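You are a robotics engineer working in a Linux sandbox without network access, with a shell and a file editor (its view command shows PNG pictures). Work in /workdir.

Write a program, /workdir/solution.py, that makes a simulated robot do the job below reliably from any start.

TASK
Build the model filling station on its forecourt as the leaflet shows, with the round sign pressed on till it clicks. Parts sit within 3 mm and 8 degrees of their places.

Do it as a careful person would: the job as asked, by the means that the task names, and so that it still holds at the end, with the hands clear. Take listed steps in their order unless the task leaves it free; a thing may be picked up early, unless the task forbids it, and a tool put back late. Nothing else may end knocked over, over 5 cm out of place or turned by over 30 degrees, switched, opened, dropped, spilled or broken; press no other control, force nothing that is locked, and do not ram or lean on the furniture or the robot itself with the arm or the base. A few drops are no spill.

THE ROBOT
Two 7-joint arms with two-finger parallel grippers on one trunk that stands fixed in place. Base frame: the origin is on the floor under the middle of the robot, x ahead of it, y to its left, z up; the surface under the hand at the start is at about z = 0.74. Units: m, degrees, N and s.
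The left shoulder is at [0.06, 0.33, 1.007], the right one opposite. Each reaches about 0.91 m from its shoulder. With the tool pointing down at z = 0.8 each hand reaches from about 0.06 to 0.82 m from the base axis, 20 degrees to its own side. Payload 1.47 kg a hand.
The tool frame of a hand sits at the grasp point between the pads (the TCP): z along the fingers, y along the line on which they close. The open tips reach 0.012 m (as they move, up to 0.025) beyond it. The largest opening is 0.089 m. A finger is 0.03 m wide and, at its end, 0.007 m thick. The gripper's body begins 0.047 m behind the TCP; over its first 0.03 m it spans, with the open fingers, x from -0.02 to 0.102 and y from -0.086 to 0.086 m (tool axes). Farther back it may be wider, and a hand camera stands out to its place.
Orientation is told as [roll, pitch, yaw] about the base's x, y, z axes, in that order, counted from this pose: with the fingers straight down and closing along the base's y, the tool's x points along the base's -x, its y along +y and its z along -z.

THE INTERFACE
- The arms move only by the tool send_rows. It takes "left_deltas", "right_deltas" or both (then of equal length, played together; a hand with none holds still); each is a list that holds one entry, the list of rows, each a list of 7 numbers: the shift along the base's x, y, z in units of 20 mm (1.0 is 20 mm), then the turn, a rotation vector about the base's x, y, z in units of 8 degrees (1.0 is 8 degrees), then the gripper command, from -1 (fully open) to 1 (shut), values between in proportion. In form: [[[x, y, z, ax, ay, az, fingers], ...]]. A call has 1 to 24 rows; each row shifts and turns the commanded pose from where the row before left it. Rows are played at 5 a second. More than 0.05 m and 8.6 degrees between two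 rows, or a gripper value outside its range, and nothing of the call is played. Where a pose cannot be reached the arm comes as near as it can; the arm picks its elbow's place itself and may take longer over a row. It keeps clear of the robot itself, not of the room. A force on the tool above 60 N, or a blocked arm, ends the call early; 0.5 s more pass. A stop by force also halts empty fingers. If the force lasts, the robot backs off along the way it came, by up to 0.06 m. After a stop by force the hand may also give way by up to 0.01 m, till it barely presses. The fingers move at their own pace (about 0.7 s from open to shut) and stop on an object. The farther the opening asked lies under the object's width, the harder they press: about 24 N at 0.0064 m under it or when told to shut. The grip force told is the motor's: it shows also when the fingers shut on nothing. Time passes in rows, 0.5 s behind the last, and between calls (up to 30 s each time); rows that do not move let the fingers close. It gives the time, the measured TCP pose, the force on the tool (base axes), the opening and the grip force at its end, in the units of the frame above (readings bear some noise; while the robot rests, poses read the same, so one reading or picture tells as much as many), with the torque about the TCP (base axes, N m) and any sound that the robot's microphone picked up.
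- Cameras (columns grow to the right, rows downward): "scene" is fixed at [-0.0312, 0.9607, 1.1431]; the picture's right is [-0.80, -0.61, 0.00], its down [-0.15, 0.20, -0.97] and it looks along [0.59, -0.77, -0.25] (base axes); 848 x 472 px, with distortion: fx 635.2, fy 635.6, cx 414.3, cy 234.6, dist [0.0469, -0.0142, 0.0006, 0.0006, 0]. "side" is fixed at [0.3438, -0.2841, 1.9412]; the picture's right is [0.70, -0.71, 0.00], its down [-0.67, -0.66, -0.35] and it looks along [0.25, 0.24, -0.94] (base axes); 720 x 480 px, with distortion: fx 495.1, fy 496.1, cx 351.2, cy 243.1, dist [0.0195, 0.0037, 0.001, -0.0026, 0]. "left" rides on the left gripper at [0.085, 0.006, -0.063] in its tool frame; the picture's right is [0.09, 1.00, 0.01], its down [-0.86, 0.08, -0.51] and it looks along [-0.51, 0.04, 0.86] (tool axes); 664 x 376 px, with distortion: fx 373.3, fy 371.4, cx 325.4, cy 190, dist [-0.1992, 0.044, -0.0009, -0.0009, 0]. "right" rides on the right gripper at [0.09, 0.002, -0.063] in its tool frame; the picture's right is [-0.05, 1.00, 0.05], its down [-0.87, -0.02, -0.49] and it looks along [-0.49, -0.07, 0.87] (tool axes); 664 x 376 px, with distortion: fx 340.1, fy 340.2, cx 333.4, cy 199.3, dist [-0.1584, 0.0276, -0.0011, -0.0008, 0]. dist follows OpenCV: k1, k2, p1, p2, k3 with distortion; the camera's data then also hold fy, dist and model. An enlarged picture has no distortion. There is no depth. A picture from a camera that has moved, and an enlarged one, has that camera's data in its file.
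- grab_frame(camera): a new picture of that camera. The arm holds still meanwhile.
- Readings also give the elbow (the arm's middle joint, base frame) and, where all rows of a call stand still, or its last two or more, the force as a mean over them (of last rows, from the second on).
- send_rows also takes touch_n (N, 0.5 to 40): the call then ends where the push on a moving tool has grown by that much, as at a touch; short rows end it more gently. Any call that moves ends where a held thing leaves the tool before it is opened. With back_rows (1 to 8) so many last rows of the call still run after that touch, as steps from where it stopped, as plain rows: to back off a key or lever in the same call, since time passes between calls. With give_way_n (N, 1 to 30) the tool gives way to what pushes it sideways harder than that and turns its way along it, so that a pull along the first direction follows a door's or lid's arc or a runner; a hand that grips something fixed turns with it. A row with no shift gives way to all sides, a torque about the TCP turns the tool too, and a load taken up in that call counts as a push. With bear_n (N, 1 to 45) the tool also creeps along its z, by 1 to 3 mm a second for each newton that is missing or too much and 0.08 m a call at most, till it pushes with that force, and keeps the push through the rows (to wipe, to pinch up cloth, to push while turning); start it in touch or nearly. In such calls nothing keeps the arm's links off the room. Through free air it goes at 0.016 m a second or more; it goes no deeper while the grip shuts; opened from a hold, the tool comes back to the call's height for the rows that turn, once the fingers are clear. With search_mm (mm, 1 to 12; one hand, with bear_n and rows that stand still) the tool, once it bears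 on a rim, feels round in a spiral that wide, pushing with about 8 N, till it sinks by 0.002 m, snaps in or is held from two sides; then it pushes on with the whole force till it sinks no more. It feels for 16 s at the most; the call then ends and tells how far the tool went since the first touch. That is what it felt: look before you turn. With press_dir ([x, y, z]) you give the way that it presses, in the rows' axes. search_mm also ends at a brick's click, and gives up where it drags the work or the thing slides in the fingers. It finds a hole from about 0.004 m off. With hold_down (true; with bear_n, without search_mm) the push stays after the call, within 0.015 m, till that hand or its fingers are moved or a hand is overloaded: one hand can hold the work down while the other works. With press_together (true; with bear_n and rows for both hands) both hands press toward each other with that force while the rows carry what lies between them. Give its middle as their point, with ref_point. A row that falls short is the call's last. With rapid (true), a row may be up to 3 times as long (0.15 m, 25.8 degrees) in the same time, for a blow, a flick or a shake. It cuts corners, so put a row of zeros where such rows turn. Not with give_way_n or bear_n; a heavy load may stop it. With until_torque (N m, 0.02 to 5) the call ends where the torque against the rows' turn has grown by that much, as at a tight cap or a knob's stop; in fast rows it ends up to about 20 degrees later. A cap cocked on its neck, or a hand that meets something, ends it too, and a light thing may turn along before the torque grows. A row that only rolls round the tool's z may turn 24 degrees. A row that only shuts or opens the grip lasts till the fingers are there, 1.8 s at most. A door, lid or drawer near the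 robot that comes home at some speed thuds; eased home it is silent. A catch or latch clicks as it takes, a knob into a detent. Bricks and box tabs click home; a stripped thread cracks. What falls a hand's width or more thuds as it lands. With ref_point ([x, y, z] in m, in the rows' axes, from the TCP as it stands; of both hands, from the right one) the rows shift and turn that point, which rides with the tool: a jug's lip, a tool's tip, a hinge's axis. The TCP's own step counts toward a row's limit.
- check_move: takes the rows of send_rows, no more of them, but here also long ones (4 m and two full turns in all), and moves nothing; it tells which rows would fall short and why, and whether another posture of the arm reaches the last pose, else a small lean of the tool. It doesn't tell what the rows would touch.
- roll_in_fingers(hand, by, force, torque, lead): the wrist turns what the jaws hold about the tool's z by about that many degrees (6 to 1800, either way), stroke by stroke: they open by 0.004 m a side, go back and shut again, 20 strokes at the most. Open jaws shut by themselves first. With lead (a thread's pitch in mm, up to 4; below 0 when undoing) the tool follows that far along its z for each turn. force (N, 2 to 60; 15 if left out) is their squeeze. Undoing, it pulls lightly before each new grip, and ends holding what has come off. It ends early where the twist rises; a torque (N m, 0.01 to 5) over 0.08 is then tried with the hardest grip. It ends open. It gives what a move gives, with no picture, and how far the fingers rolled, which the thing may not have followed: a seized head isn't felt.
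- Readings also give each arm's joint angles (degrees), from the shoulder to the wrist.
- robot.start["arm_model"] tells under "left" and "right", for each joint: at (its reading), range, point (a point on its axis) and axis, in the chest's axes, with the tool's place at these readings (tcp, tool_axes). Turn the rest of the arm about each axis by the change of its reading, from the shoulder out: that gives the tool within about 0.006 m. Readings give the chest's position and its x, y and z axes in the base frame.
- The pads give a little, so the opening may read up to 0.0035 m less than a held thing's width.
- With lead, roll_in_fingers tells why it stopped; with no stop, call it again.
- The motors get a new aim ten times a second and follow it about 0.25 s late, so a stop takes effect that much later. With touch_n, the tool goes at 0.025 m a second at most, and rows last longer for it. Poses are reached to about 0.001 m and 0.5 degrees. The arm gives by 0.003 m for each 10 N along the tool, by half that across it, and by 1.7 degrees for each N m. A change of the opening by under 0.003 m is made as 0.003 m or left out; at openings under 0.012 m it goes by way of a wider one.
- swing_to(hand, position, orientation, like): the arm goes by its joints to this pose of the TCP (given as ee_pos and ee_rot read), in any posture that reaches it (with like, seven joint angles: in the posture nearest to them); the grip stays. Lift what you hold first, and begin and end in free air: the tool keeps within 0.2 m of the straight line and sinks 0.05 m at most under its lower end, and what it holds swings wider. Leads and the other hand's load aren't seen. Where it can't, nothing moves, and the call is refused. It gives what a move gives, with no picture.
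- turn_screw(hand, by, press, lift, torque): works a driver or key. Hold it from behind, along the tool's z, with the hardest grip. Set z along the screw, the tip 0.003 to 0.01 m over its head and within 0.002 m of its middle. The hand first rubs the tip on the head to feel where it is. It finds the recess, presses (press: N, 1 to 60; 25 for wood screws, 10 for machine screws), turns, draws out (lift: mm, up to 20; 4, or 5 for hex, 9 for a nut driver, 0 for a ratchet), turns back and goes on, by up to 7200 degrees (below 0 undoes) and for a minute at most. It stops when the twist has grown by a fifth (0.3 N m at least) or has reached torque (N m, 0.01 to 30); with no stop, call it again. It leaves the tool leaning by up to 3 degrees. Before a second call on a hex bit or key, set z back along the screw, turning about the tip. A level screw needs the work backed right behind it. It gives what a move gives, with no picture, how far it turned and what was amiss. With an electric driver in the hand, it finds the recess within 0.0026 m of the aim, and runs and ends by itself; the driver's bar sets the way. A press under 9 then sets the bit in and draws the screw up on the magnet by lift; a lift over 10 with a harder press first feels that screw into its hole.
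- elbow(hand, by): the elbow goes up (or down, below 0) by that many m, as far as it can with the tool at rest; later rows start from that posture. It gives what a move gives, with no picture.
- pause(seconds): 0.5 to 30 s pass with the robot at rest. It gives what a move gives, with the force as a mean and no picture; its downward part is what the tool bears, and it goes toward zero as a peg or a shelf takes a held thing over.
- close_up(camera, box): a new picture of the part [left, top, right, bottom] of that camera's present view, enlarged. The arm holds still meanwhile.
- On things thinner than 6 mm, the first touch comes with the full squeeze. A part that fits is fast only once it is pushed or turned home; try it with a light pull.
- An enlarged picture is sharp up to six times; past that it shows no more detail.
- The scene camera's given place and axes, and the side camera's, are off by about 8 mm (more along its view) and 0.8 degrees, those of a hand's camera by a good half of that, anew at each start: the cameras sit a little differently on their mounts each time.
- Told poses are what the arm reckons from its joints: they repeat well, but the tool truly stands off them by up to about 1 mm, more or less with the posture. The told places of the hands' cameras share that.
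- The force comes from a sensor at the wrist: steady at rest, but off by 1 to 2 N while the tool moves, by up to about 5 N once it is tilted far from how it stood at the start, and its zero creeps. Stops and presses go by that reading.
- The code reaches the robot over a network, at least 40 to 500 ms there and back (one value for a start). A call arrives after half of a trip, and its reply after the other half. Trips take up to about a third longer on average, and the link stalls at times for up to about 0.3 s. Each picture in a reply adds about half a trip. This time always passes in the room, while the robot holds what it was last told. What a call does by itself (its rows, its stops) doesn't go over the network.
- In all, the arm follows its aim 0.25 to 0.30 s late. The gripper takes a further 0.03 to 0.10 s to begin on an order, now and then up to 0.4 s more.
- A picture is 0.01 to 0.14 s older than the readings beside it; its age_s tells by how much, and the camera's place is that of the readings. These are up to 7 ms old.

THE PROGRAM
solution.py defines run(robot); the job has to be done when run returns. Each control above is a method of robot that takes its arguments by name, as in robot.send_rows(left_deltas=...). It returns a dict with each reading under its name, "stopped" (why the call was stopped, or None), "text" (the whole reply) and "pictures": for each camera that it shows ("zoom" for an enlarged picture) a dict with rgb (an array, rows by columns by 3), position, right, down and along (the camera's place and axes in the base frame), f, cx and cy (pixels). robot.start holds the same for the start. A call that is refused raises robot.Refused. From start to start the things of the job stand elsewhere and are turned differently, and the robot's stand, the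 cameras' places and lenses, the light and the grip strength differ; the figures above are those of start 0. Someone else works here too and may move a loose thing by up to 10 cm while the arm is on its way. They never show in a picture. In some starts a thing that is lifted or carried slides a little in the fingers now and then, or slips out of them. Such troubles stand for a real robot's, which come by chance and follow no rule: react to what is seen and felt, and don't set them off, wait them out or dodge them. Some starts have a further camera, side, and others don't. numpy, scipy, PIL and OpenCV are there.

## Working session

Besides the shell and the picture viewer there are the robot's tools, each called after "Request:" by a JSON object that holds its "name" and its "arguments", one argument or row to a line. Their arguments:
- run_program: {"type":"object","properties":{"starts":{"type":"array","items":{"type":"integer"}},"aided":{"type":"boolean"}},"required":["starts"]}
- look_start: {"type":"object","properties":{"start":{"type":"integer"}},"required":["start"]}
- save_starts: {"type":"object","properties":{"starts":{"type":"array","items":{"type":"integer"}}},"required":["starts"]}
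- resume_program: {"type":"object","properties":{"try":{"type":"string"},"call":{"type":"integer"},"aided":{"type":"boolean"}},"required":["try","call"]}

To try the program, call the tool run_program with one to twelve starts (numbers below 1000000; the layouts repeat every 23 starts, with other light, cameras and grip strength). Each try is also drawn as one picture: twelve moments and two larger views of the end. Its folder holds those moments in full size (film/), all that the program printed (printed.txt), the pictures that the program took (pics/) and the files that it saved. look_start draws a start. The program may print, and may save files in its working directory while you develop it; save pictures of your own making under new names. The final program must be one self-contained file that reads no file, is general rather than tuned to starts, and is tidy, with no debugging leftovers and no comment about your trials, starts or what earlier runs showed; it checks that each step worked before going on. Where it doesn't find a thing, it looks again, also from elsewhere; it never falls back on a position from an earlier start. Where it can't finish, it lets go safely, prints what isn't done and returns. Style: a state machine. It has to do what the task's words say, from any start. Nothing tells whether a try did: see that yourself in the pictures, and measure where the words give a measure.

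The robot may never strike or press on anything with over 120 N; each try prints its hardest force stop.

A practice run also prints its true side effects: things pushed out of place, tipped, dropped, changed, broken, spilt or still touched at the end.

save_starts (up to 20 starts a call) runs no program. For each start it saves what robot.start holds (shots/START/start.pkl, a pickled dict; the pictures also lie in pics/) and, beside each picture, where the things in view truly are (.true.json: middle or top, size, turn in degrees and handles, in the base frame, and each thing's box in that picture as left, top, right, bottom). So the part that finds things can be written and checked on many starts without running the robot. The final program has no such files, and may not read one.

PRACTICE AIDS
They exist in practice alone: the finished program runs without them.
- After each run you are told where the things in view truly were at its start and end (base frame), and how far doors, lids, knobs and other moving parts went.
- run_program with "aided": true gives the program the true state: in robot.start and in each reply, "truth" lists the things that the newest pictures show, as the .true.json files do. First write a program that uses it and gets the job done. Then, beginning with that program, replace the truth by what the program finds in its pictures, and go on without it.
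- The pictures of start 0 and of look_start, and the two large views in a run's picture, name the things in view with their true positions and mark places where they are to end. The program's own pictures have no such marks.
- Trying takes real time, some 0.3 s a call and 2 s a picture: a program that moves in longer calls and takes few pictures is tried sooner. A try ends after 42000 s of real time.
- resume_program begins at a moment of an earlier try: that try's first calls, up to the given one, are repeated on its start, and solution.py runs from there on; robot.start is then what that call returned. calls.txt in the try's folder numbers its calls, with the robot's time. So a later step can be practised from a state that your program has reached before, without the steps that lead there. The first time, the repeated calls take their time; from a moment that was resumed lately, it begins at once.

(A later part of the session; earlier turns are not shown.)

```bash
cd /workdir && cat src/g_job.py
```

```text
# ---------------------------------------------------------------------------- the job

MOST_SETBACKS = 30
MOST_TRIES = 14  # at one step of the leaflet
DOWNWARD = [0, 0, -1]
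# How far from its known place the working hand's camera, and the other one, may show the station.
DRIFTS = (1.2, 1.2, 0.4, 0.01, 0.01, 0.3), (2, 2, 1.5, 0.15, 0.15, 0.6)


class Builder:
    """The state machine: each state does one step of the job and returns the next state."""

    def __init__(self, robot):
        self.robot = robot
        self.arms = [Arm(robot, "left"), Arm(robot, "right")]
        self.scene = self.planner = self.plan = None
        self.mishap = None  # about where the last setback happened, if it was with a part
        self.doubted = []  # the points that parts seemed to have been moved from, since the last one was taken
        self.station_doubted = False  # whether it has been sought anew while this part is held
        self.overview, self.close_views = [], []  # kept till the first survey is done
        self.setbacks, self.misses, self.presses, self.tries = 0, 0, 0, dict.fromkeys(STEPS, 0)

    def run(self):
        state = self.unfold
        while state:
            try:
                state = state()
            except Exception as trouble:
                print(f"{state.__name__}: {trouble}")
                self.setbacks += 1
                fallbacks = {self.give_up: self.finish, self.finish: None}
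                state = fallbacks.get(state, self.recover if self.setbacks <= MOST_SETBACKS else self.give_up)
        undone = [step.shape.name for step in STEPS if not self.scene or step not in self.scene.built]
        undone += ["click of the sign"] * (not self.clicked)
        print("Not done: " + ", ".join(undone) if undone else "The filling station is built.")

    @property
    def clicked(self):
        return any(arm.heard_click for arm in self.arms)

    # ---- moving and looking

    def other(self, arm):
        return self.arms[arm is self.arms[0]]

    @property
    def seeing(self):
        return [arm for arm in self.arms if not arm.dazzled]

    def nearest(self, point):
        return min(self.seeing, key=lambda arm: norm(arm.shoulder - point))

    def surroundings(self, arm):
        if self.scene is None:
            return np.concatenate([[box((200, 2000), 2000, (0, TABLE_HEIGHT + 275))], self.other(arm).boxes])
        return np.concatenate([self.scene.obstacles(), self.scene.clutter, self.scene.floor, self.other(arm).boxes])

    def travel(self, arm, goal):
        arm.drive(arm.route(goal, arm.riding, self.surroundings(arm), peril=self.scene.peril if len(arm.load) else None))

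    def park(self, arm):
        if max(apart(arm.tool, arm.home)) > 10:
            self.travel(arm, arm.home)

    def look(self, arm, points, count, distances, earlier=(), spread=45, twist=0.0, enlarged=False):
        """Up to so many views of the points from different sides."""
        other, views = self.other(arm), []
        withdrawn = pose(rotate(other.tool, origin(HOVER))) @ other.boxes
        obstacles = np.concatenate([self.surroundings(arm), grown(other.boxes, 30), grown(withdrawn, 15)])
        blockers = np.concatenate([self.scene.obstacles(), other.boxes])
        blockers = blockers[[not inside(points.mean(0)[None], piece[None])[0] for piece in blockers]]
        for _ in range(0 if arm.dazzled else count):
            cameras = [*earlier, *(view.camera for view in views)]
            route = viewpoint_route(arm, points, distances, obstacles, self.scene.crowded, blockers, cameras, spread, twist)
            if route is not None:
                arm.drive(route)
                views += arm.views(points, enlarged)
        return views

    def look_alone(self, arm, points, count, distances, **options):
        self.park(self.other(arm))
        views = self.look(arm, points, count, distances, **options)
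        if len(views) < 2:
            raise Trouble("there is no place to look from")
        return views

    def look_over_station(self, arm=None):
        """Views of the station, by which it is placed anew and rid of the parts that are not in their places."""
        scene = self.scene
        points = carry(scene.station.place, lattice([-110, 0, 120], [-70, 0, 70], [110]))
        views = self.look_alone(arm or self.nearest(points.mean(0)), points - 70 * Z, 4, (300, 350, 400), spread=60)
        scene.relocate(views)
        scene.audit(views)
        return views

    # ---- getting to know the scene

    def unfold(self):
        for arm in self.arms:
            arm.move(pose(Z * max(0, origin(arm.home)[2] - origin(arm.tool)[2])) @ arm.tool)
        for arm in self.arms:
            arm.unfold()
        return self.orient

    def look_down(self, arm, at, roll, across=0):
        """Adds a view from this point high over the arm's side of the table, turned so far toward the other side."""
        side = np.sign(arm.shoulder[1])
        shift, tilt = min(self.setbacks, 1) * RANDOM.uniform([(-70, -30, 0), (-6, -10, 0)], [(0, 30, 0), (6, 6, 0)])
        camera = pose(at * np.array([1, side, 1]) + shift, tilt - 8 * Y - across * side * X) @ spin(Z, roll) @ spin(X, 180)
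        self.park(self.other(arm))
        self.travel(arm, camera @ inv(arm.mount))
        self.overview += arm.views(carry(camera, (at[2] - TABLE_HEIGHT) * Z))

    def orient(self):
        """Finds the forecourt, its board and the leaflet from high above."""
        self.overview = []
        for arm in self.seeing:
            self.look_down(arm, (530, 220, 1280), 90 * np.sign(arm.shoulder[1]) - 90)
            self.look_down(arm, (600, 130, 1260), -90)
        brightest = max(self.overview, key=lambda view: view.glare)
        brightest.arm.dazzled = brightest.glare > 0.25 and len(self.seeing) == 2
        if len(self.seeing) == 1:
            self.overview = [view for view in self.overview if not view.arm.dazzled]
            self.look_down(*self.seeing, (480, -40, 1260), -90, 25)
        self.scene = Scene(self.overview)
        return self.calibrate

    def agree(self, views):
        """Corrects both cameras by these views, and both arms so that they put the forecourt in one place."""
        station = self.scene.station
        views = [view for view in views if sightings(station.shape, station.place, [view], NO_BOXES)]
        places = [calibrated(arm, station, [view for view in views if view.arm is arm]) for arm in self.seeing]
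        station.place = levelled(stepped(places[0], step_between(places[0], places[-1]) / 2))
        for arm, place in zip(self.seeing, places):
            shift = (origin(station.place) - origin(place)).clip(-1.2, 1.2)
            arm.offset, arm.tool = arm.offset + shift, pose(shift) @ arm.tool

    def calibrate(self):
        """Works out from views of the forecourt how each hand's camera truly sits, and its white."""
        top = carry(self.scene.station.place, lattice([-140, 0, 140], [-85, 85], [6]))
        self.close_views = [view for arm in self.seeing[::-1]
                            for view in self.look_alone(arm, top, 5, (260, 320, 380), spread=55, twist=80)]
        self.agree(self.close_views)
        self.scene.set_around(self.overview + self.close_views)
        self.planner = Planner(self.arms, self.scene)
        return self.survey

    def survey(self):
        """Looks over the whole board and the table in front of it, or around the place of a mishap."""
        scene, views = self.scene, []
        spots = [(-265, 100), (-265, -120), (265, 100), (265, -120)]
        if self.setbacks:
            views = self.look_over_station()
            spots = spots + RANDOM.uniform(-60, 60, (4, 2))
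        if self.mishap is not None:
            spots = carry(inv(scene.station.place), self.mishap)[:, :2]
        patches = [carry(scene.station.place, lattice([x - 60, x, x + 60], [y - 60, y, y + 60], [20])) for x, y in spots]
        for points in sorted(patches, key=lambda points: self.nearest(points.mean(0)).side):
            views += self.look_alone(self.nearest(points.mean(0)), points, 3, (260, 320, 380))
        if self.overview:
            self.agree(self.close_views + views)
            scene.set_around(self.overview + views)
        lost = scene.missing()
        scene.review(views)
        if self.mishap is None:
            scene.reconsider(views)
        for alike in KINDS:
            scene.recheck(alike, views)
        if self.setbacks and lost + scene.missing():
            scene.review(views, lost + scene.missing())
        if self.mishap is not None and scene.missing():
            self.mishap = None
            return self.survey
        if self.overview:
            scene.map_clutter(views, self.overview + self.close_views)
            self.overview, self.close_views = [], []
        return self.choose

    # ---- one step of the leaflet

    def choose(self):
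        """Has a close look at the next part and its neighbours, and plans how to take it."""
        scene, step, self.plan = self.scene, self.scene.due, None
        if any(done.clicks for done in scene.built) and not self.clicked and self.presses < 2:
            return self.press
        if step is None:
            return self.inspect
        self.tries[step] += 1
        if self.tries[step] > MOST_TRIES:
            return self.give_up
        for looked in (False, True):
            things = scene.candidates(step)
            if not things:
                raise Trouble(f"the {step.shape.name} is not to be seen")
            if not looked:
                shape = things[0].shape
                points = carry(things[0].place, shape.spots[:30, 0] + shape.spots[:30, 1])
                scene.review(self.look_alone(self.nearest(things[0].middle), points, 3, (210, 260, 320, 400)), [shape])
        scene.attempts += [replace(thing) for thing in things]
        self.plan = self.planner.plan(step, things)
        return self.approach if self.plan else self.drag

    def drag(self):
        """Draws a part that cannot be gripped where it lies into the open, with the shut fingertips."""
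        thing = self.scene.candidates(self.scene.due)[0]
        arm, tool, shift = self.planner.dragging(thing)
        self.park(self.other(arm))
        arm.grip(0)
        self.travel(arm, LIFT @ tool)
        arm.move(pose(-4 * Z) @ tool, 1.5, touch_n=2.5)
        if abs(origin(arm.tool)[2] - origin(tool)[2]) > 3.5:
            raise Trouble(f"the {thing.shape.name} is not under the fingers")
        arm.follow([*5 * [arm.tool], *line(arm.tool, pose(shift) @ arm.tool, 4)], bear_n=3, give_way_n=5, press_dir=DOWNWARD)
        thing.place = pose((origin(arm.tool) - origin(tool)) * [1, 1, 0]) @ thing.place
        arm.move(LIFT @ arm.tool, 4, touch_n=6)
        return self.choose

    def approach(self):
        """Brings the open hand over the part, and makes sure that it is still there."""
        arm, thing = self.plan.arm, self.plan.thing
        self.park(self.other(arm))
        arm.grip(opened(self.plan.width))
        self.travel(arm, self.plan.take @ HOVER)
        views, others = arm.views(thing.middle[None]), self.scene.obstacles(thing)
        shown = sum(share_shown(thing.shape, thing.place, view, others) for view in views)
        if shown:
            score, place = locate(thing.shape, thing.place, views, (2, 2, 0.3, 0.2, 0.2, 2), others)
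            distance, angle = apart(place, thing.place)
            if score > min(0.45, 4 * shown) * thing.score and distance < 4 and angle < 7:
                thing.place = place
            elif all(norm(thing.middle - point) > 3 for point in self.doubted):
                self.doubted.append(thing.middle)
                return self.choose
        return self.take

    def take(self):
        plan, arm, thing = self.plan, self.plan.arm, self.plan.thing
        arm.move(plan.take @ HOVER)
        if not arm.move(plan.take, 4, touch_n=4) and apart(arm.tool, plan.take)[0] > 2.5:
            raise Trouble(f"the hand met something on its way to the {thing.shape.name}")
        arm.settle(plan.take, 0.7)
        arm.grip(0)
        if not -5 < arm.width - plan.width < 8:
            raise Trouble(f"the {thing.shape.name} is not between the fingers")
        if thing.shape.plain and abs(arm.width - plan.width) > 2 and plan.step in STEPS:
            plan.grasp = spin(Z, 90) @ plan.grasp  # the bar is held by its other two faces
        self.scene.loose.remove(thing)
        self.scene.attempts.clear()
        self.hold(plan.held)
        self.misses, self.doubted, self.station_doubted = 0, [], False
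        if plan.step.clicks and norm(self.offset()) < 15:
            return self.straighten
        if plan.step.clicks:
            self.presses, self.arms[0].heard_click, self.arms[1].heard_click = 0, False, False
        if not arm.move(LIFT @ arm.tool, 4):
            raise Trouble(arm.stopped)
        return self.bring

    def straighten(self):
        """Moves the sign sideways till the pole under it stands upright."""
        self.steer(0, self.offset()[2], touch_n=4)
        return self.let_go

    def hold(self, grasp):
        """Notes how the part sits in the fingers, if it is still there."""
        plan = self.plan
        plan.arm.load = NO_BOXES
        if plan.arm.width < 3.5:
            raise Trouble(f"the {plan.thing.shape.name} has slipped out")
        plan.grasp, plan.width = grasp, plan.arm.width
        plan.arm.load = inv(grasp) @ plan.thing.shape.solids

    @property
    def carried(self):
        """The pose of the held part."""
        return self.plan.arm.tool @ inv(self.plan.grasp)

    def offset(self):
        """Where the leading corner of the held part is, counted from where it belongs."""
        step = self.plan.step
        return carry(inv(self.scene.goal(step)) @ self.carried, step.corner)[0] - step.corner

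    def tool_at(self, outward, height, lean=1.0):
        """Where the tool is with the held part on its way into its seat."""
        step = self.plan.step
        return self.scene.goal(step) @ step.entering(outward, height, lean) @ self.plan.grasp

    def bring(self):
        self.park(self.other(self.plan.arm))
        self.travel(self.plan.arm, self.tool_at(10, self.plan.step.depth + WAITING))
        return self.aim

    def look_at_load(self, seat):
        """One or two views of the held part and of the station under it, from its own hand and from the free one."""
        step, helper, views = self.plan.step, self.other(self.plan.arm), self.plan.arm.views(seat[None])
        points = carry(self.carried, step.shape.spots[:40, 0] + step.shape.spots[:40, 1])
        if step in STEPS:
            around = (origin(step.goal) + lattice([-90, 0, 90], [-70, 0, 70], [0])).clip((-150, -95, 6), (150, 95, 6))
            points = np.concatenate([points, carry(self.scene.station.place, around)])
        cameras = [view.camera for view in views]
        views += self.look(helper, points, 2 - len(views), (280, 350, 430, 520, 620), cameras, 70, enlarged=True)
        if not views:
            raise Trouble("there is no place to look from")
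        return views

    @property
    def foreground(self):
        """What may hide the station."""
        return np.concatenate([self.plan.arm.boxes, boxes_of(self.scene.loose)])

    def register(self, views):
        """Makes the views agree on the station, as the first of them places it; tells whether they show it."""
        station = self.scene.station
        found = [locate(station.shape, station.place, [view], DRIFTS[view.arm is not self.plan.arm], self.foreground)
                 for view in views]
        if found[0][0] > RECOGNISED:
            station.place = levelled(found[0][1])
        for view, (score, seen) in zip(views[1:], found[1:]):
            if score > RECOGNISED:
                view.told = station.place @ inv(seen) @ view.told
        return max(score for score, _ in found) > SURE

    def find_in_hand(self, views):
        """Where the views show the held part, even if it has slid or turned in the fingers or is back to front."""
        plan, arm, shape = self.plan, self.plan.arm, self.plan.thing.shape
        others = np.concatenate([self.scene.obstacles(), arm.tool @ arm.hand(arm.width + 2)])
        pads, play = arm.tool @ pose((fingertip(arm.width) - 8) * Z), shape.play + abs(plan.lean) / 2
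        across = 2 if arm.dazzled else 0.5  # another hand's camera shows the pads less exactly where they are told to be

        def fit(slide, turn, guess=self.carried):
            slack = (slide, across, slide, play, 1.5 * slide, play)
            score, place = locate(shape, varied(guess, np.r_[0, 0, 0, turn * Y], pads), views, slack, others, pads)
            turned = step_between(guess, place)[3:] @ pads[:3, 1]
            return score * (1 - 0.02 * slide) * max(1 - (turned / 13) ** 2, 0.65), place

        found = [fit(1.5, 0), fit(7, 0)]
        if len(shape.twins) == 1:
            found.append(fit(7, 0, self.carried @ spin(Z, 180)))
        if max(score for score, _ in found) < SURE:
            found += [fit(7, turn) for turn in range(-75, 76, 15)]
        score, place = max(found, key=lambda pair: pair[0])
        if score < GLIMPSED:
            raise Trouble(f"the {shape.name} is not to be seen in the hand")
        return shape, place, (1, 0.6 * across, 1, play, 1, play), others, pads

    def aim(self):
        """Measures how the part sits in the fingers and where its seat is."""
        plan, arm, scene = self.plan, self.plan.arm, self.scene
        self.hold(plan.grasp)
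        seat = origin(scene.goal(plan.step))
        views = self.look_at_load(seat)
        if plan.step not in STEPS:
            place, = reconcile([self.find_in_hand(views)], views)
        elif self.register(views) or self.station_doubted:
            below = scene.station.shape, scene.station.place, DRIFTS[0], self.foreground, pose(seat)
            station, place = reconcile([below, self.find_in_hand(views)], views)
            scene.station.place = levelled(station)
        else:
            return self.find_station
        self.hold(inv(place) @ arm.tool)
        distance, angle = apart(place, self.tool_at(10, plan.step.depth + WAITING) @ inv(plan.grasp))
        if distance < 7 and angle < 4:
            return self.lean_in if any(plan.step.lead) else self.lower
        if not self.planner.puts(plan, arm.tool):
            self.plan = self.planner.aside(plan)
        return self.bring

    def find_station(self):
        """Has the free hand look whether the station has been moved."""
        self.station_doubted = True
        self.look_over_station(self.other(self.plan.arm))
        return self.bring

    def steer(self, outward, height, **options):
        """Brings the held part to this point of its way in, as exactly as the joints allow."""
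        arm, tool = self.plan.arm, self.tool_at(outward, height)
        if arm.move(tool, 1.5, 1.5, **options):
            arm.settle(tool, 0.45, carry(inv(self.plan.grasp), self.plan.step.corner))

    def sink(self, height, force, stride=1.0):
        """Lowers the held part to this height over its place, or till it bears with this force."""
        arm = self.plan.arm
        if self.offset()[2] > height:
            arm.move(pose((height - self.offset()[2]) * Z) @ arm.tool, stride, touch_n=force)
        self.hold(self.plan.grasp)

    def lean_in(self):
        """Dips one corner into the socket, slides it home and stands the part up."""
        arm, step = self.plan.arm, self.plan.step
        arm.move(self.tool_at(6, step.depth + 2.5), 4, 2)
        self.steer(-1.4 - 0.5 * self.misses, step.depth + 2.5, touch_n=2.5)
        self.sink(step.depth - 3, 2, 0.7)
        for beyond, sunk in ((0.8, 4.5), (1.6, 3.5), (2.4, 3)):
            slide = rotate(self.scene.goal(step), (beyond * step.side - self.offset()) * [1, 1, 0])
            arm.follow(pose(np.outer(np.minimum(np.arange(1, 14) / 10, 1), slide)) @ arm.tool,
                       bear_n=3, give_way_n=2, press_dir=DOWNWARD)
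            if self.offset()[2] < step.depth - sunk:
                across = rotate(self.scene.goal(step), self.offset().clip(-1, 1) * np.abs(step.side))
                arm.move(pose(across) @ self.tool_at(0, self.offset()[2] + 0.5, lean=0), swing=1.5)
                return self.seat
        return self.missed

    def lower(self):
        self.steer(0, self.plan.step.depth + 3, touch_n=4)
        return self.seat

    def seat(self):
        """Presses the part down, giving way to the sides, till it is at the bottom of its seat."""
        arm, step = self.plan.arm, self.plan.step
        self.sink(-3 if step.depth else -12, 3.5)
        if self.offset()[2] > 1.3 and step.depth:
            arm.follow(np.tile(arm.tool, (8, 1, 1)), bear_n=7, give_way_n=1.5, press_dir=DOWNWARD)
        if self.offset()[2] > step.proud and step.depth:
            return self.missed
        return self.let_go

    def missed(self):
        """Draws the part out again."""
        arm, step = self.plan.arm, self.plan.step
        arm.move(pose(Z * (step.depth + WAITING - self.offset()[2])) @ arm.tool, 3)
        arm.move(self.tool_at(10, step.depth + WAITING), 4, 2)
        return self.retry

    def retry(self):
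        """Aims anew, or sets the held part aside to take it with another grasp."""
        self.misses += 1
        if self.misses >= 6:
            return self.set_down
        if self.misses >= 3:
            self.plan = self.planner.aside(self.plan)
        return self.aim if norm(self.offset()) < 100 else self.bring

    def set_down(self):
        """Lowers the held part by feel and leaves it there."""
        arm = self.plan.arm
        arm.move(pose(-300 * Z) @ arm.tool, 3, touch_n=3.5)
        arm.grip(opened(arm.width))
        arm.load = NO_BOXES
        return self.recover

    def let_go(self):
        arm, thing = self.plan.arm, self.plan.thing
        arm.grip(opened(self.plan.width))
        arm.load = NO_BOXES
        arm.move(arm.tool @ HOVER, 5)
        if self.plan.step in STEPS:
            return self.check
        thing.place = self.scene.goal(self.plan.step)
        self.scene.loose.insert(0, thing)
        return self.choose

    def check(self):
        """Makes sure that the part stands in its place."""
        arm, step, scene, helper = self.plan.arm, self.plan.step, self.scene, self.other(self.plan.arm)
        views = arm.views(origin(scene.goal(step))[None])
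        if max(apart(helper.tool, helper.home)) > 10:
            views += helper.views(corners(grown(scene.goal(step) @ step.shape.solids, 45)), enlarged=bool(views))
        placed = views and self.register(views) and scene.examine(step, views, arm.boxes)[0]
        scene.set_built(scene.built + [step])
        return self.choose if placed else self.inspect

    def press(self):
        """Presses on the top of the sign with shut fingers, ever harder, till it clicks."""
        step = next(step for step in STEPS if step.clicks)
        top = carry(self.scene.goal(step), step.shape.corners[:, 2].max() * Z)[0]
        arm, tool = self.planner.pressing(top)
        self.park(self.other(arm))
        arm.grip(0)
        self.travel(arm, tool)
        arm.settle(tool, 0.6)
        arm.move(pose(-18 * Z) @ arm.tool, 1.5, touch_n=3)
        if origin(tool)[2] - origin(arm.tool)[2] > 16:
            raise Trouble("the sign is not on its pole")

        def bear(force):
            back = (origin(tool) - origin(arm.tool)) * [1, 1, 0]  # the arm bends aside under the load
            arm.follow(pose(np.linspace(0, back, 9)[1:]) @ arm.tool, bear_n=force, press_dir=DOWNWARD)

        self.presses += 1
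        for force in (6, 10, 14, 18, 23, 28, 34, 40, 45):
            bear(force)
            if self.clicked:
                break
        for force in np.linspace(force, 1, force // 8 + 2)[1:]:
            bear(float(force))
        arm.move(pose(25 * Z) @ arm.tool, 4)
        if not self.clicked:
            raise Trouble("the sign does not click")
        return self.choose

    def inspect(self):
        """Looks whether the parts that were built in are still in their places."""
        self.look_over_station()
        return self.finish if len(self.scene.built) == len(STEPS) else self.choose

    def finish(self):
        for arm in self.arms:
            self.withdraw(arm)

    # ---- when something goes wrong

    def withdraw(self, arm):
        """Opens the fingers and goes home, backing out first if the hand is hemmed in."""
        if arm.command == 1:
            arm.grip(opened(arm.width))
        for back in (arm.tool @ HOVER, pose(60 * Z) @ arm.tool @ HOVER):
            if not arm.route(arm.home, arm.riding, self.surroundings(arm)):
                arm.move(back, 5, touch_n=8)
        self.park(arm)

    def recover(self):
        """Gets the hands clear and looks at everything anew; a part that is still held is measured again."""
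        if self.planner is None:
            self.scene = None
            return self.orient
        if self.plan and len(self.plan.arm.load):
            self.plan.arm.grip(0)
            if self.plan.arm.width > 3.5:
                return self.retry
            self.plan.arm.load = NO_BOXES
        self.mishap = self.plan and (self.plan.thing.middle + origin(self.plan.arm.tool)) / 2
        self.plan = None
        for arm in sorted(self.arms, key=lambda arm: -origin(arm.tool)[2]):
            self.withdraw(arm)
        return self.survey

    def give_up(self):
        """Sets down what is still held."""
        if self.plan and len(self.plan.arm.load):
            with contextlib.suppress(Trouble, self.robot.Refused):
                self.plan = self.planner.aside(self.plan)
                self.bring()
            self.set_down()
        return self.finish


def run(robot):
    Builder(robot).run()
```

```bash
cd /workdir && cat src/f_plan.py
```

```text
# ---------------------------------------------------------------------------- planning

OPENING = 10.0  # how much wider than the part the fingers open
HOVER = pose(-60 * Z)  # from a grasp back to where the hand waits and looks
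LIFT = pose(22 * Z)  # frees a part from its holder
WAITING = 16.0  # height over the rim of its seat at which a held part is measured
LEANS = {0: 40, 5: 15, 12: 10, 19: 7}  # sideways leans for a longer reach, and how deep the pads may then grip


def leaning(lean, widths):
    """Leans the tool sideways about its fingertips."""
    tips = np.multiply.outer(fingertip(widths) - 4, Z)
    return pose(tips, lean * X) @ pose(-tips)


def cheapest(costs, count):
    """The indices of up to so many of the lowest finite costs."""
    return np.argwhere(costs < np.inf)[np.argsort(costs[costs < np.inf])[:count]]


def opened(width):
    return min(width + OPENING, WIDE_OPEN)


class Grasps:
    """The ways to hold a shape: the tool's poses in its frame, their widths, depths and merits."""

    def __init__(self, shape, shell):
        turns = (spin(Y, np.arange(0, 360, 10))[:, None] @ spin(Z, [0, 180])).reshape(-1, 1, 4, 4)
        self.shape, self.shell, found = shape, shell, []
        for hold, width in shape.holds:
            tip = fingertip(width)
            shifts = pose(lattice([-11, 0, 11], [0], np.array([0, 3, 6, 9, 16, 27]) - tip))
            tools = (hold @ turns @ shifts).reshape(-1, 4, 4)
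            hand = np.concatenate([finger_boxes(width + 3), grown(shell, 3)])
            tools = tools[clearance(tools[:, None] @ hand, shape.solids, 1.0) > 0.3]
            pad = lattice(np.arange(-14, 15, 2), [width / 2 - 1.5], tip - np.arange(1, 40, 2))
            touching = inside(carry(tools, pad).reshape(-1, 3), shape.solids).reshape(len(tools), -1)
            depths = (touching * (tip - pad[:, 2])).max(1)
            merits = 2.5 * np.sqrt(touching.mean(1)) + 0.005 * hold[2, 3] - 0.01 * abs(hold[0, 3])
            found.append([column[touching.mean(1) > 0.03] for column in (tools, width + 0 * depths, depths, merits)])
        self.tools, self.widths, self.depths, self.merits = (np.concatenate(column) for column in zip(*found))

    def usable(self, up):
        """Which of them keep the hand off the ground, while the shape rests on it with this side up."""
        tools = self.shape.resting(up) @ self.tools
        return corners(tools[:, None] @ self.hands(...))[..., 2].min(1) > 1.5

    def hands(self, chosen):
        """Boxes that the hand takes up as it opens from these grasps, in the tool frame."""
        widths, which = np.unique(self.widths[chosen], return_inverse=True)
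        return np.array([np.concatenate([finger_boxes(width)[::5], finger_boxes(opened(width)), self.shell])
                         for width in widths])[which]


@dataclass
class Plan:
    """Which arm takes which thing how, and where it puts it."""
    arm: Arm
    thing: Thing
    step: Step
    grasp: np.ndarray  # the tool's pose in the thing's frame
    width: float
    lean: float

    @property
    def take(self):
        return self.thing.place @ self.grasp @ leaning(self.lean, self.width)

    @property
    def held(self):
        """The likeliest grasp once the leaning fingers have shut."""
        return self.grasp @ leaning(self.lean / 2, self.width)


class Planner:
    """Finds a grasp that works where a part lies and where it belongs, or a place to regrip it."""

    def __init__(self, arms, scene):
        self.arms, self.scene = arms, scene
        shell = np.concatenate([arms[0].shell, arms[1].shell[-2:-1]])
        self.grasps = {shape: Grasps(shape, shell) for shape in dict.fromkeys(step.shape for step in STEPS)}

    def obstacles(self, thing):
        return np.concatenate([self.scene.obstacles(thing), self.scene.clutter])

    def rate(self, thing, places, chosen, lean=0):
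        """How good the chosen grasps are with the thing at these places, by arm, place and grasp."""
        grasps, obstacles = self.grasps[thing.shape], self.obstacles(thing)
        tools = places[:, None] @ grasps.tools[chosen] @ leaning(lean, grasps.widths[chosen])
        tilts = angle_between(tools[..., :3, 2], -Z)
        scores = np.full((2, *tilts.shape), -np.inf)
        where = np.argwhere((tilts < 95) & (grasps.depths[chosen] <= LEANS[abs(lean)]))
        for batch in np.array_split(where, len(where) // 600 + 1) if len(where) else ():
            hands = tools[batch[:, 0], batch[:, 1], None] @ grasps.hands(chosen[batch[:, 1]])
            aloft = clearance(hands, self.scene.floor, 2.0) > 1.5
            gaps = clearance(hands[aloft], obstacles, 10.0)
            place, grasp = batch[aloft][gaps > 2].T
            for index, arm in enumerate(self.arms) if len(place) else ():
                joints, reached = arm.solve(tools[place, grasp])
                links = arm.body(tools[place, grasp], joints, NO_BOXES)
                reached &= clearance(links, np.concatenate([self.scene.floor, self.scene.leaflet.boxes]), 9.0) > 8
                ease = np.minimum(joints - arm.limits[:, 0], arm.limits[:, 1] - joints).min(1).clip(max=30) / 30
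                camera_tilt = angle_between((tools[place, grasp] @ arm.mount)[:, :3, 2], -Z)
                score = 0.2 * gaps[gaps > 2] + ease - tilts[place, grasp] / 90 - camera_tilt / 120
                scores[index, place, grasp] = np.where(reached, score, -np.inf)
        return scores

    def takes(self, plan):
        """Whether the open hand can get to the part and lift it."""
        arm, thing, take = plan.arm, plan.thing, plan.take
        obstacles, hand = np.concatenate([self.obstacles(thing), self.scene.floor]), arm.hand(opened(plan.width))
        everything = np.concatenate([obstacles, thing.boxes])
        return (arm.passes(np.array([take, *line(take, take @ HOVER, 12)]), hand, everything)
                and arm.passes(line(take, LIFT @ take, 12), hand, obstacles)
                and clearance((LIFT @ thing.boxes)[None], obstacles)[0] > -2
                and arm.route(take @ HOVER, hand, everything, start=arm.home) is not None)

    def puts(self, plan, start):
        """Whether the hand can bring the part from this pose of the tool to its place, and leave it there."""
        arm, step, grasp, goal = plan.arm, plan.step, plan.grasp, self.scene.goal(plan.step)
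        obstacles, shut = np.concatenate([self.obstacles(plan.thing), self.scene.floor]), arm.hand(plan.width)
        tools = goal @ np.array([step.entering(10, step.depth + WAITING), step.entering(0, step.depth), BASE]) @ grasp
        loaded = np.concatenate([shut, inv(grasp) @ step.shape.solids])
        tools[1:] = pose(5 * Z * (step not in STEPS)) @ tools[1:]  # on the board, the fingers may touch down first
        return (arm.passes(tools, shut, obstacles)
                and arm.passes(line(tools[-1] @ HOVER, tools[-1], 12), arm.hand(opened(plan.width)), obstacles)
                and arm.route(tools[0], loaded, obstacles, start=start) is not None)

    def best(self, thing, scores, steps, chosen, lean):
        """The best plan that works; scores go by arm, twin, step and chosen grasp."""
        grasps, place = self.grasps[thing.shape], thing.place
        scores = scores + RANDOM.normal(0, 0.05, scores.shape)
        for _ in range(40):
            if scores.max() == -np.inf:
                break
            arm, twin, step, grasp = np.unravel_index(scores.argmax(), scores.shape)
            thing.place = place @ thing.shape.twins[twin]
            tool = grasps.tools[chosen[grasp]]
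            plan = Plan(self.arms[arm], thing, steps[step], tool, grasps.widths[chosen[grasp]], lean)
            outcomes = [plan] + [replace(plan, grasp=plan.held)] * bool(lean)
            if self.takes(plan) and all(self.puts(outcome, LIFT @ plan.take) for outcome in outcomes):
                return plan
            scores[arm, twin, step] -= 0.6 * (apart(grasps.tools[chosen], tool)[1] < 15)
            scores[arm, twin, step, grasp] = -np.inf
        thing.place = place
        return None

    def resting_places(self, thing, up, arms):
        """Steps that put the thing down with this side up on empty spots of the board, near all of these arms."""
        scene = self.scene
        spots = grounded(scene.area(20), scene.floor)
        spots = spots[inside(spots - Z, grown(scene.board, [-25, -25, 0])) & ~inside(spots + Z, scene.station.boxes)]
        turns = pose(turn=turn_of(scene.table)) @ spin(Z, np.arange(0, 360, 30))
        places = (pose(spots)[:, None] @ turns @ thing.shape.resting(up)).reshape(-1, 4, 4)
        room = clearance(places[:, None] @ thing.shape.solids, self.obstacles(thing), 35.0)
        feet = carry(places, thing.shape.corners) * [1, 1, 0] + (origin(scene.table)[2] + 4) * Z
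        room[~inside(feet.reshape(-1, 3), grown(scene.board, 5)).reshape(len(places), -1).all(1)] = 0
        distance = np.max([norm(origin(places) - arm.shoulder, axis=1) for arm in arms], axis=0)
        merit = np.where(room > 12, room - 0.2 * distance.clip(650) + RANDOM.normal(0, 8, len(room)), -np.inf)
        merit = merit.reshape(len(spots), -1)
        order = np.argsort(-merit, axis=0)[:6] * merit.shape[1] + np.arange(merit.shape[1])
        return [Step(thing.shape, inv(scene.station.place) @ places[index], 0)
                for index in order.flat if merit.flat[index] > -np.inf]

    def direct(self, thing, step, taking, putting, lean):
        return self.best(thing, (taking + putting)[:, :, None], [step], np.arange(taking.shape[-1]), lean)

    def staged(self, thing, step, taking, putting, lean):
        """A plan that sets the thing down where it can be taken in a way that suits the step, or comes nearer to that."""
        def pick(scores):
            order = np.argsort(-scores + RANDOM.normal(0, 0.6, len(scores)))
            return order[usable[order] & (scores[order] > -np.inf)][:120]

        grasps, options = self.grasps[step.shape], []
        arms = [self.arms[scores.max((1, 2)).argmax()] for scores in (taking, putting)]
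        worth = np.maximum(putting, -2 - angle_between(grasps.tools[:, :3, 2], -Z) / 15)
        for up in step.shape.ups:
            usable = grasps.usable(up)
            first, second = pick(taking.max((0, 1)) + grasps.merits), pick(worth.max((0, 1)))
            rests = self.resting_places(thing, up, arms[:1]) + self.resting_places(thing, up, arms) if len(first) else []
            if rests:
                places = np.array([self.scene.goal(rest) for rest in rests])
                onward = (self.rate(thing, places, second) + worth[:, :, second]).max((0, 2)).clip(min=-15)
                onward -= apart(places, self.scene.goal(step))[1] / 120
                down = self.rate(thing, places, first) + grasps.merits[first] + onward[:, None]
                options.append((taking[:, :, None, first] + down[:, None], rests, first))
        plans = (self.best(thing, *option, lean) for option in sorted(options, key=lambda option: -option[0].max()))
        return next(filter(None, plans), None)

    def plan(self, step, things):
        """A plan that builds in one of the things for this step, or else lays it ready for its turn, or None."""
        shape, ways = things[0].shape, list(itertools.product([self.staged], LEANS))
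        if shape is step.shape:
            ways = [(self.direct, 0), (self.direct, 5), *ways]
        else:
            step = next(step for step in STEPS[::-1] if step.shape is shape)
        merits = self.grasps[shape].merits
        every = np.arange(len(merits))
        putting = {thing: self.rate(thing, self.scene.goal(step)[None], every) + merits for thing in things}
        things = [thing for thing in things if putting[thing].max() > -np.inf] or things
        for way, size in ways:
            options = [(self.rate(thing, thing.place @ shape.twins, every, lean), thing, lean)
                       for thing in things for lean in {size, -size}]
            for taking, thing, lean in sorted(options, key=lambda option: -(option[0] + merits).max()):
                plan = taking.max() > -np.inf and way(thing, step, taking, putting[thing], lean)
                if plan:
                    return plan
        return None

    def aside(self, plan):
        """The plan, changed so that it sets the held part down on the board."""
        def tilt(option):
            return angle_between((self.scene.goal(option.step) @ option.grasp)[:3, 2], -Z).round(-1)

        shape = plan.thing.shape
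        options = [replace(plan, step=rest, grasp=twin @ plan.grasp) for up in shape.ups
                   for rest in self.resting_places(plan.thing, up, [plan.arm]) for twin in shape.twins]
        for option in sorted(options, key=tilt):
            if tilt(option) < 90 and self.puts(option, plan.arm.tool):
                return option
        raise Trouble(f"there is no place to set the {shape.name} down")

    def dragging(self, thing):
        """An arm, a pose of its shut fingertips on top of the thing, and a shift that draws it into the open."""
        obstacles = self.obstacles(thing)
        barriers = obstacles[carry(obstacles, CUBE)[..., 2].max(1) > corners(thing.boxes)[:, 2].min() + 2.5]
        shifts = np.multiply.outer(np.arange(0, 71, 10), rotate(spin(Z, np.arange(0, 360, 15)), X))
        moved = pose(shifts).reshape(-1, 1, 4, 4) @ thing.boxes
        low, high = (clearance(pose(lift * Z) @ moved, barriers, 45.0).reshape(len(shifts), -1) for lift in (0, 50))
        far = np.min([norm(thing.middle + shifts - arm.shoulder, axis=-1) for arm in self.arms], axis=0).clip(700)
        merit = low.clip(max=25) + high - 0.15 * norm(shifts, axis=-1) - 0.3 * far + RANDOM.normal(0, 2, low.shape)
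        if not self.grasps[thing.shape].usable(thing.place[2, :3]).any():
            merit -= 100 * unit(shifts) @ thing.place[:3, 2]  # tips it onto its foot
        merit[np.minimum.accumulate(low) < np.clip(low[0, 0], -3, 0) - 2] = -np.inf
        marks, upward = carry(thing.place, thing.shape.spots[:, 0]), rotate(thing.place, thing.shape.spots[:, 1])[:, 2] > 0.7
        marks = np.array(sorted(marks[upward], key=lambda mark: norm(mark - thing.middle) + RANDOM.normal(0, 3))[:25])
        tips = [0 * Z, *np.multiply.outer([12, 25, 40, 55, 70], shifts[1, ::2] / 10).reshape(-1, 3)]
        turns = (pose(turn=tips)[:, None] @ spin(Z, np.arange(0, 360, 30)) @ DOWN).reshape(-1, 4, 4)
        lowest = fingertip(0) * Z - np.sign(turns[:, 2, :3].round(2)) * [14, 6, 0]
        tools = pose(marks)[:, None] @ turns @ pose(-lowest)
        obstacles = np.concatenate([obstacles, self.scene.floor])
        gaps = clearance(tools.reshape(-1, 1, 4, 4) @ self.arms[0].hand(0), obstacles, 10.0).reshape(len(marks), -1)
        cost = norm(marks - thing.middle, axis=1)[:, None] + angle_between(turns[:, :3, 2], -Z) / 2 - 2 * gaps
        cost = np.where([(gaps > 2) & arm.solve(LIFT @ tools[0])[1] for arm in self.arms], cost, np.inf)
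        for length, way in cheapest(-merit[2:], 8):
            for index, mark, turn in cheapest(cost, 100):
                arm, tool, shift = self.arms[index], tools[mark, turn], shifts[2 + length, way]
                course = np.concatenate([line(LIFT @ tool, tool, 12), line(tool, pose(shift) @ tool, 12)])
                if arm.passes(course, arm.hand(0), obstacles) and arm.route(LIFT @ tool, arm.hand(0), obstacles, arm.home):
                    return arm, tool, shift
        raise Trouble(f"there is no way to get at the {thing.shape.name}")

    def pressing(self, point):
        """An arm, and a pose as upright as may be with its shut fingertips just over this point."""
        obstacles = np.concatenate([self.obstacles(None), self.scene.floor])
        for tilt, arm in itertools.product(range(0, 41, 5), self.arms):
            outward = unit((point - arm.shoulder) * [1, 1, 0])
            for roll in (0, 90, -90, 45, -45, 135, -135):
                bearing = np.degrees(np.arctan2(outward[1], outward[0])) + roll
                tool = pose(point + 10 * Z, tilt * np.cross(outward, Z)) @ spin(Z, bearing) @ spin(X, 180)
                tool = tool @ pose(-fingertip(0) * Z)
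                joints, reached = arm.solve(pose(np.outer([-30, 0, 25], Z)) @ tool)
                if reached.all() and joints[:, 3].min() > 45 and arm.route(tool, arm.hand(0), obstacles, arm.home):
                    return arm, tool
        raise Trouble("no hand gets over the sign")


def viewpoint_route(arm, points, distances, obstacles, keep_out, blockers, earlier, spread, twist):
    """A route to a camera pose that shows the points from another side than the earlier ones, or None."""
    middle = points.mean(0)
    tips = [(0, 0), *itertools.product((16, 30, 44, 58), range(0, 360, 30))]
    sides = np.array([spin(Z, bearing) @ spin(Y, tip) for tip, bearing in tips])
    eyes = (pose(middle) @ sides[:, None] @ pose(np.outer(distances, Z))).reshape(-1, 4, 4)
    covered = np.repeat([hidden(eye, points, blockers).mean() for eye in origin(eyes)], 8)
    dip = np.clip(22 - np.degrees(norm(points - middle, axis=1).max() / min(distances)), 0, 8)  # shows them over the fingers
    cameras = (eyes[:, None] @ spin(Z, np.arange(0, 360, 45)) @ DOWN @ spin(X, -dip)).reshape(-1, 4, 4)
    cost = (70 * covered + 0.08 * norm(origin(cameras) - middle, axis=1) + RANDOM.normal(0, 2, len(cameras))
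            + 0.3 * np.abs(angle_between(cameras[:, :3, 2], -Z) - 28))
    if earlier:
        cost -= angle_between(cameras[:, None, :3, 2], np.array(earlier)[:, :3, 2]).min(1).clip(max=spread)
        turns = np.stack(np.broadcast_arrays(cameras, *earlier), axis=1)[..., :3, :3]
        variety = np.linalg.svd((turns - turns.mean(1, keepdims=True)).reshape(len(turns), -1, 3), compute_uv=False)
        cost -= twist * (variety @ [0.1, 0.1, 1])  # the camera's mount shows only in turns about all its axes
    tools = cameras @ inv(arm.mount)
    upright = (angle_between(tools[:, :3, 2], -Z) < 70) & (clearance(tools[:, None] @ arm.riding, keep_out, 21.0) > 20)
    tools, cost = tools[upright], cost[upright]
    joints, reached = arm.solve(tools)
    order = np.argsort(cost + 0.1 * np.abs(joints - arm.joints).max(1) + 0.5 * (45 - joints[:, 3]).clip(0))
    order = order[reached[order]][:400]
    order = order[clearance(arm.body(tools[order], joints[order], arm.riding), obstacles) > 25]
    routes = (arm.route(tool, arm.riding, obstacles) for tool in tools[order[:8]])
    return next((route for route in routes if route is not None), None)
```

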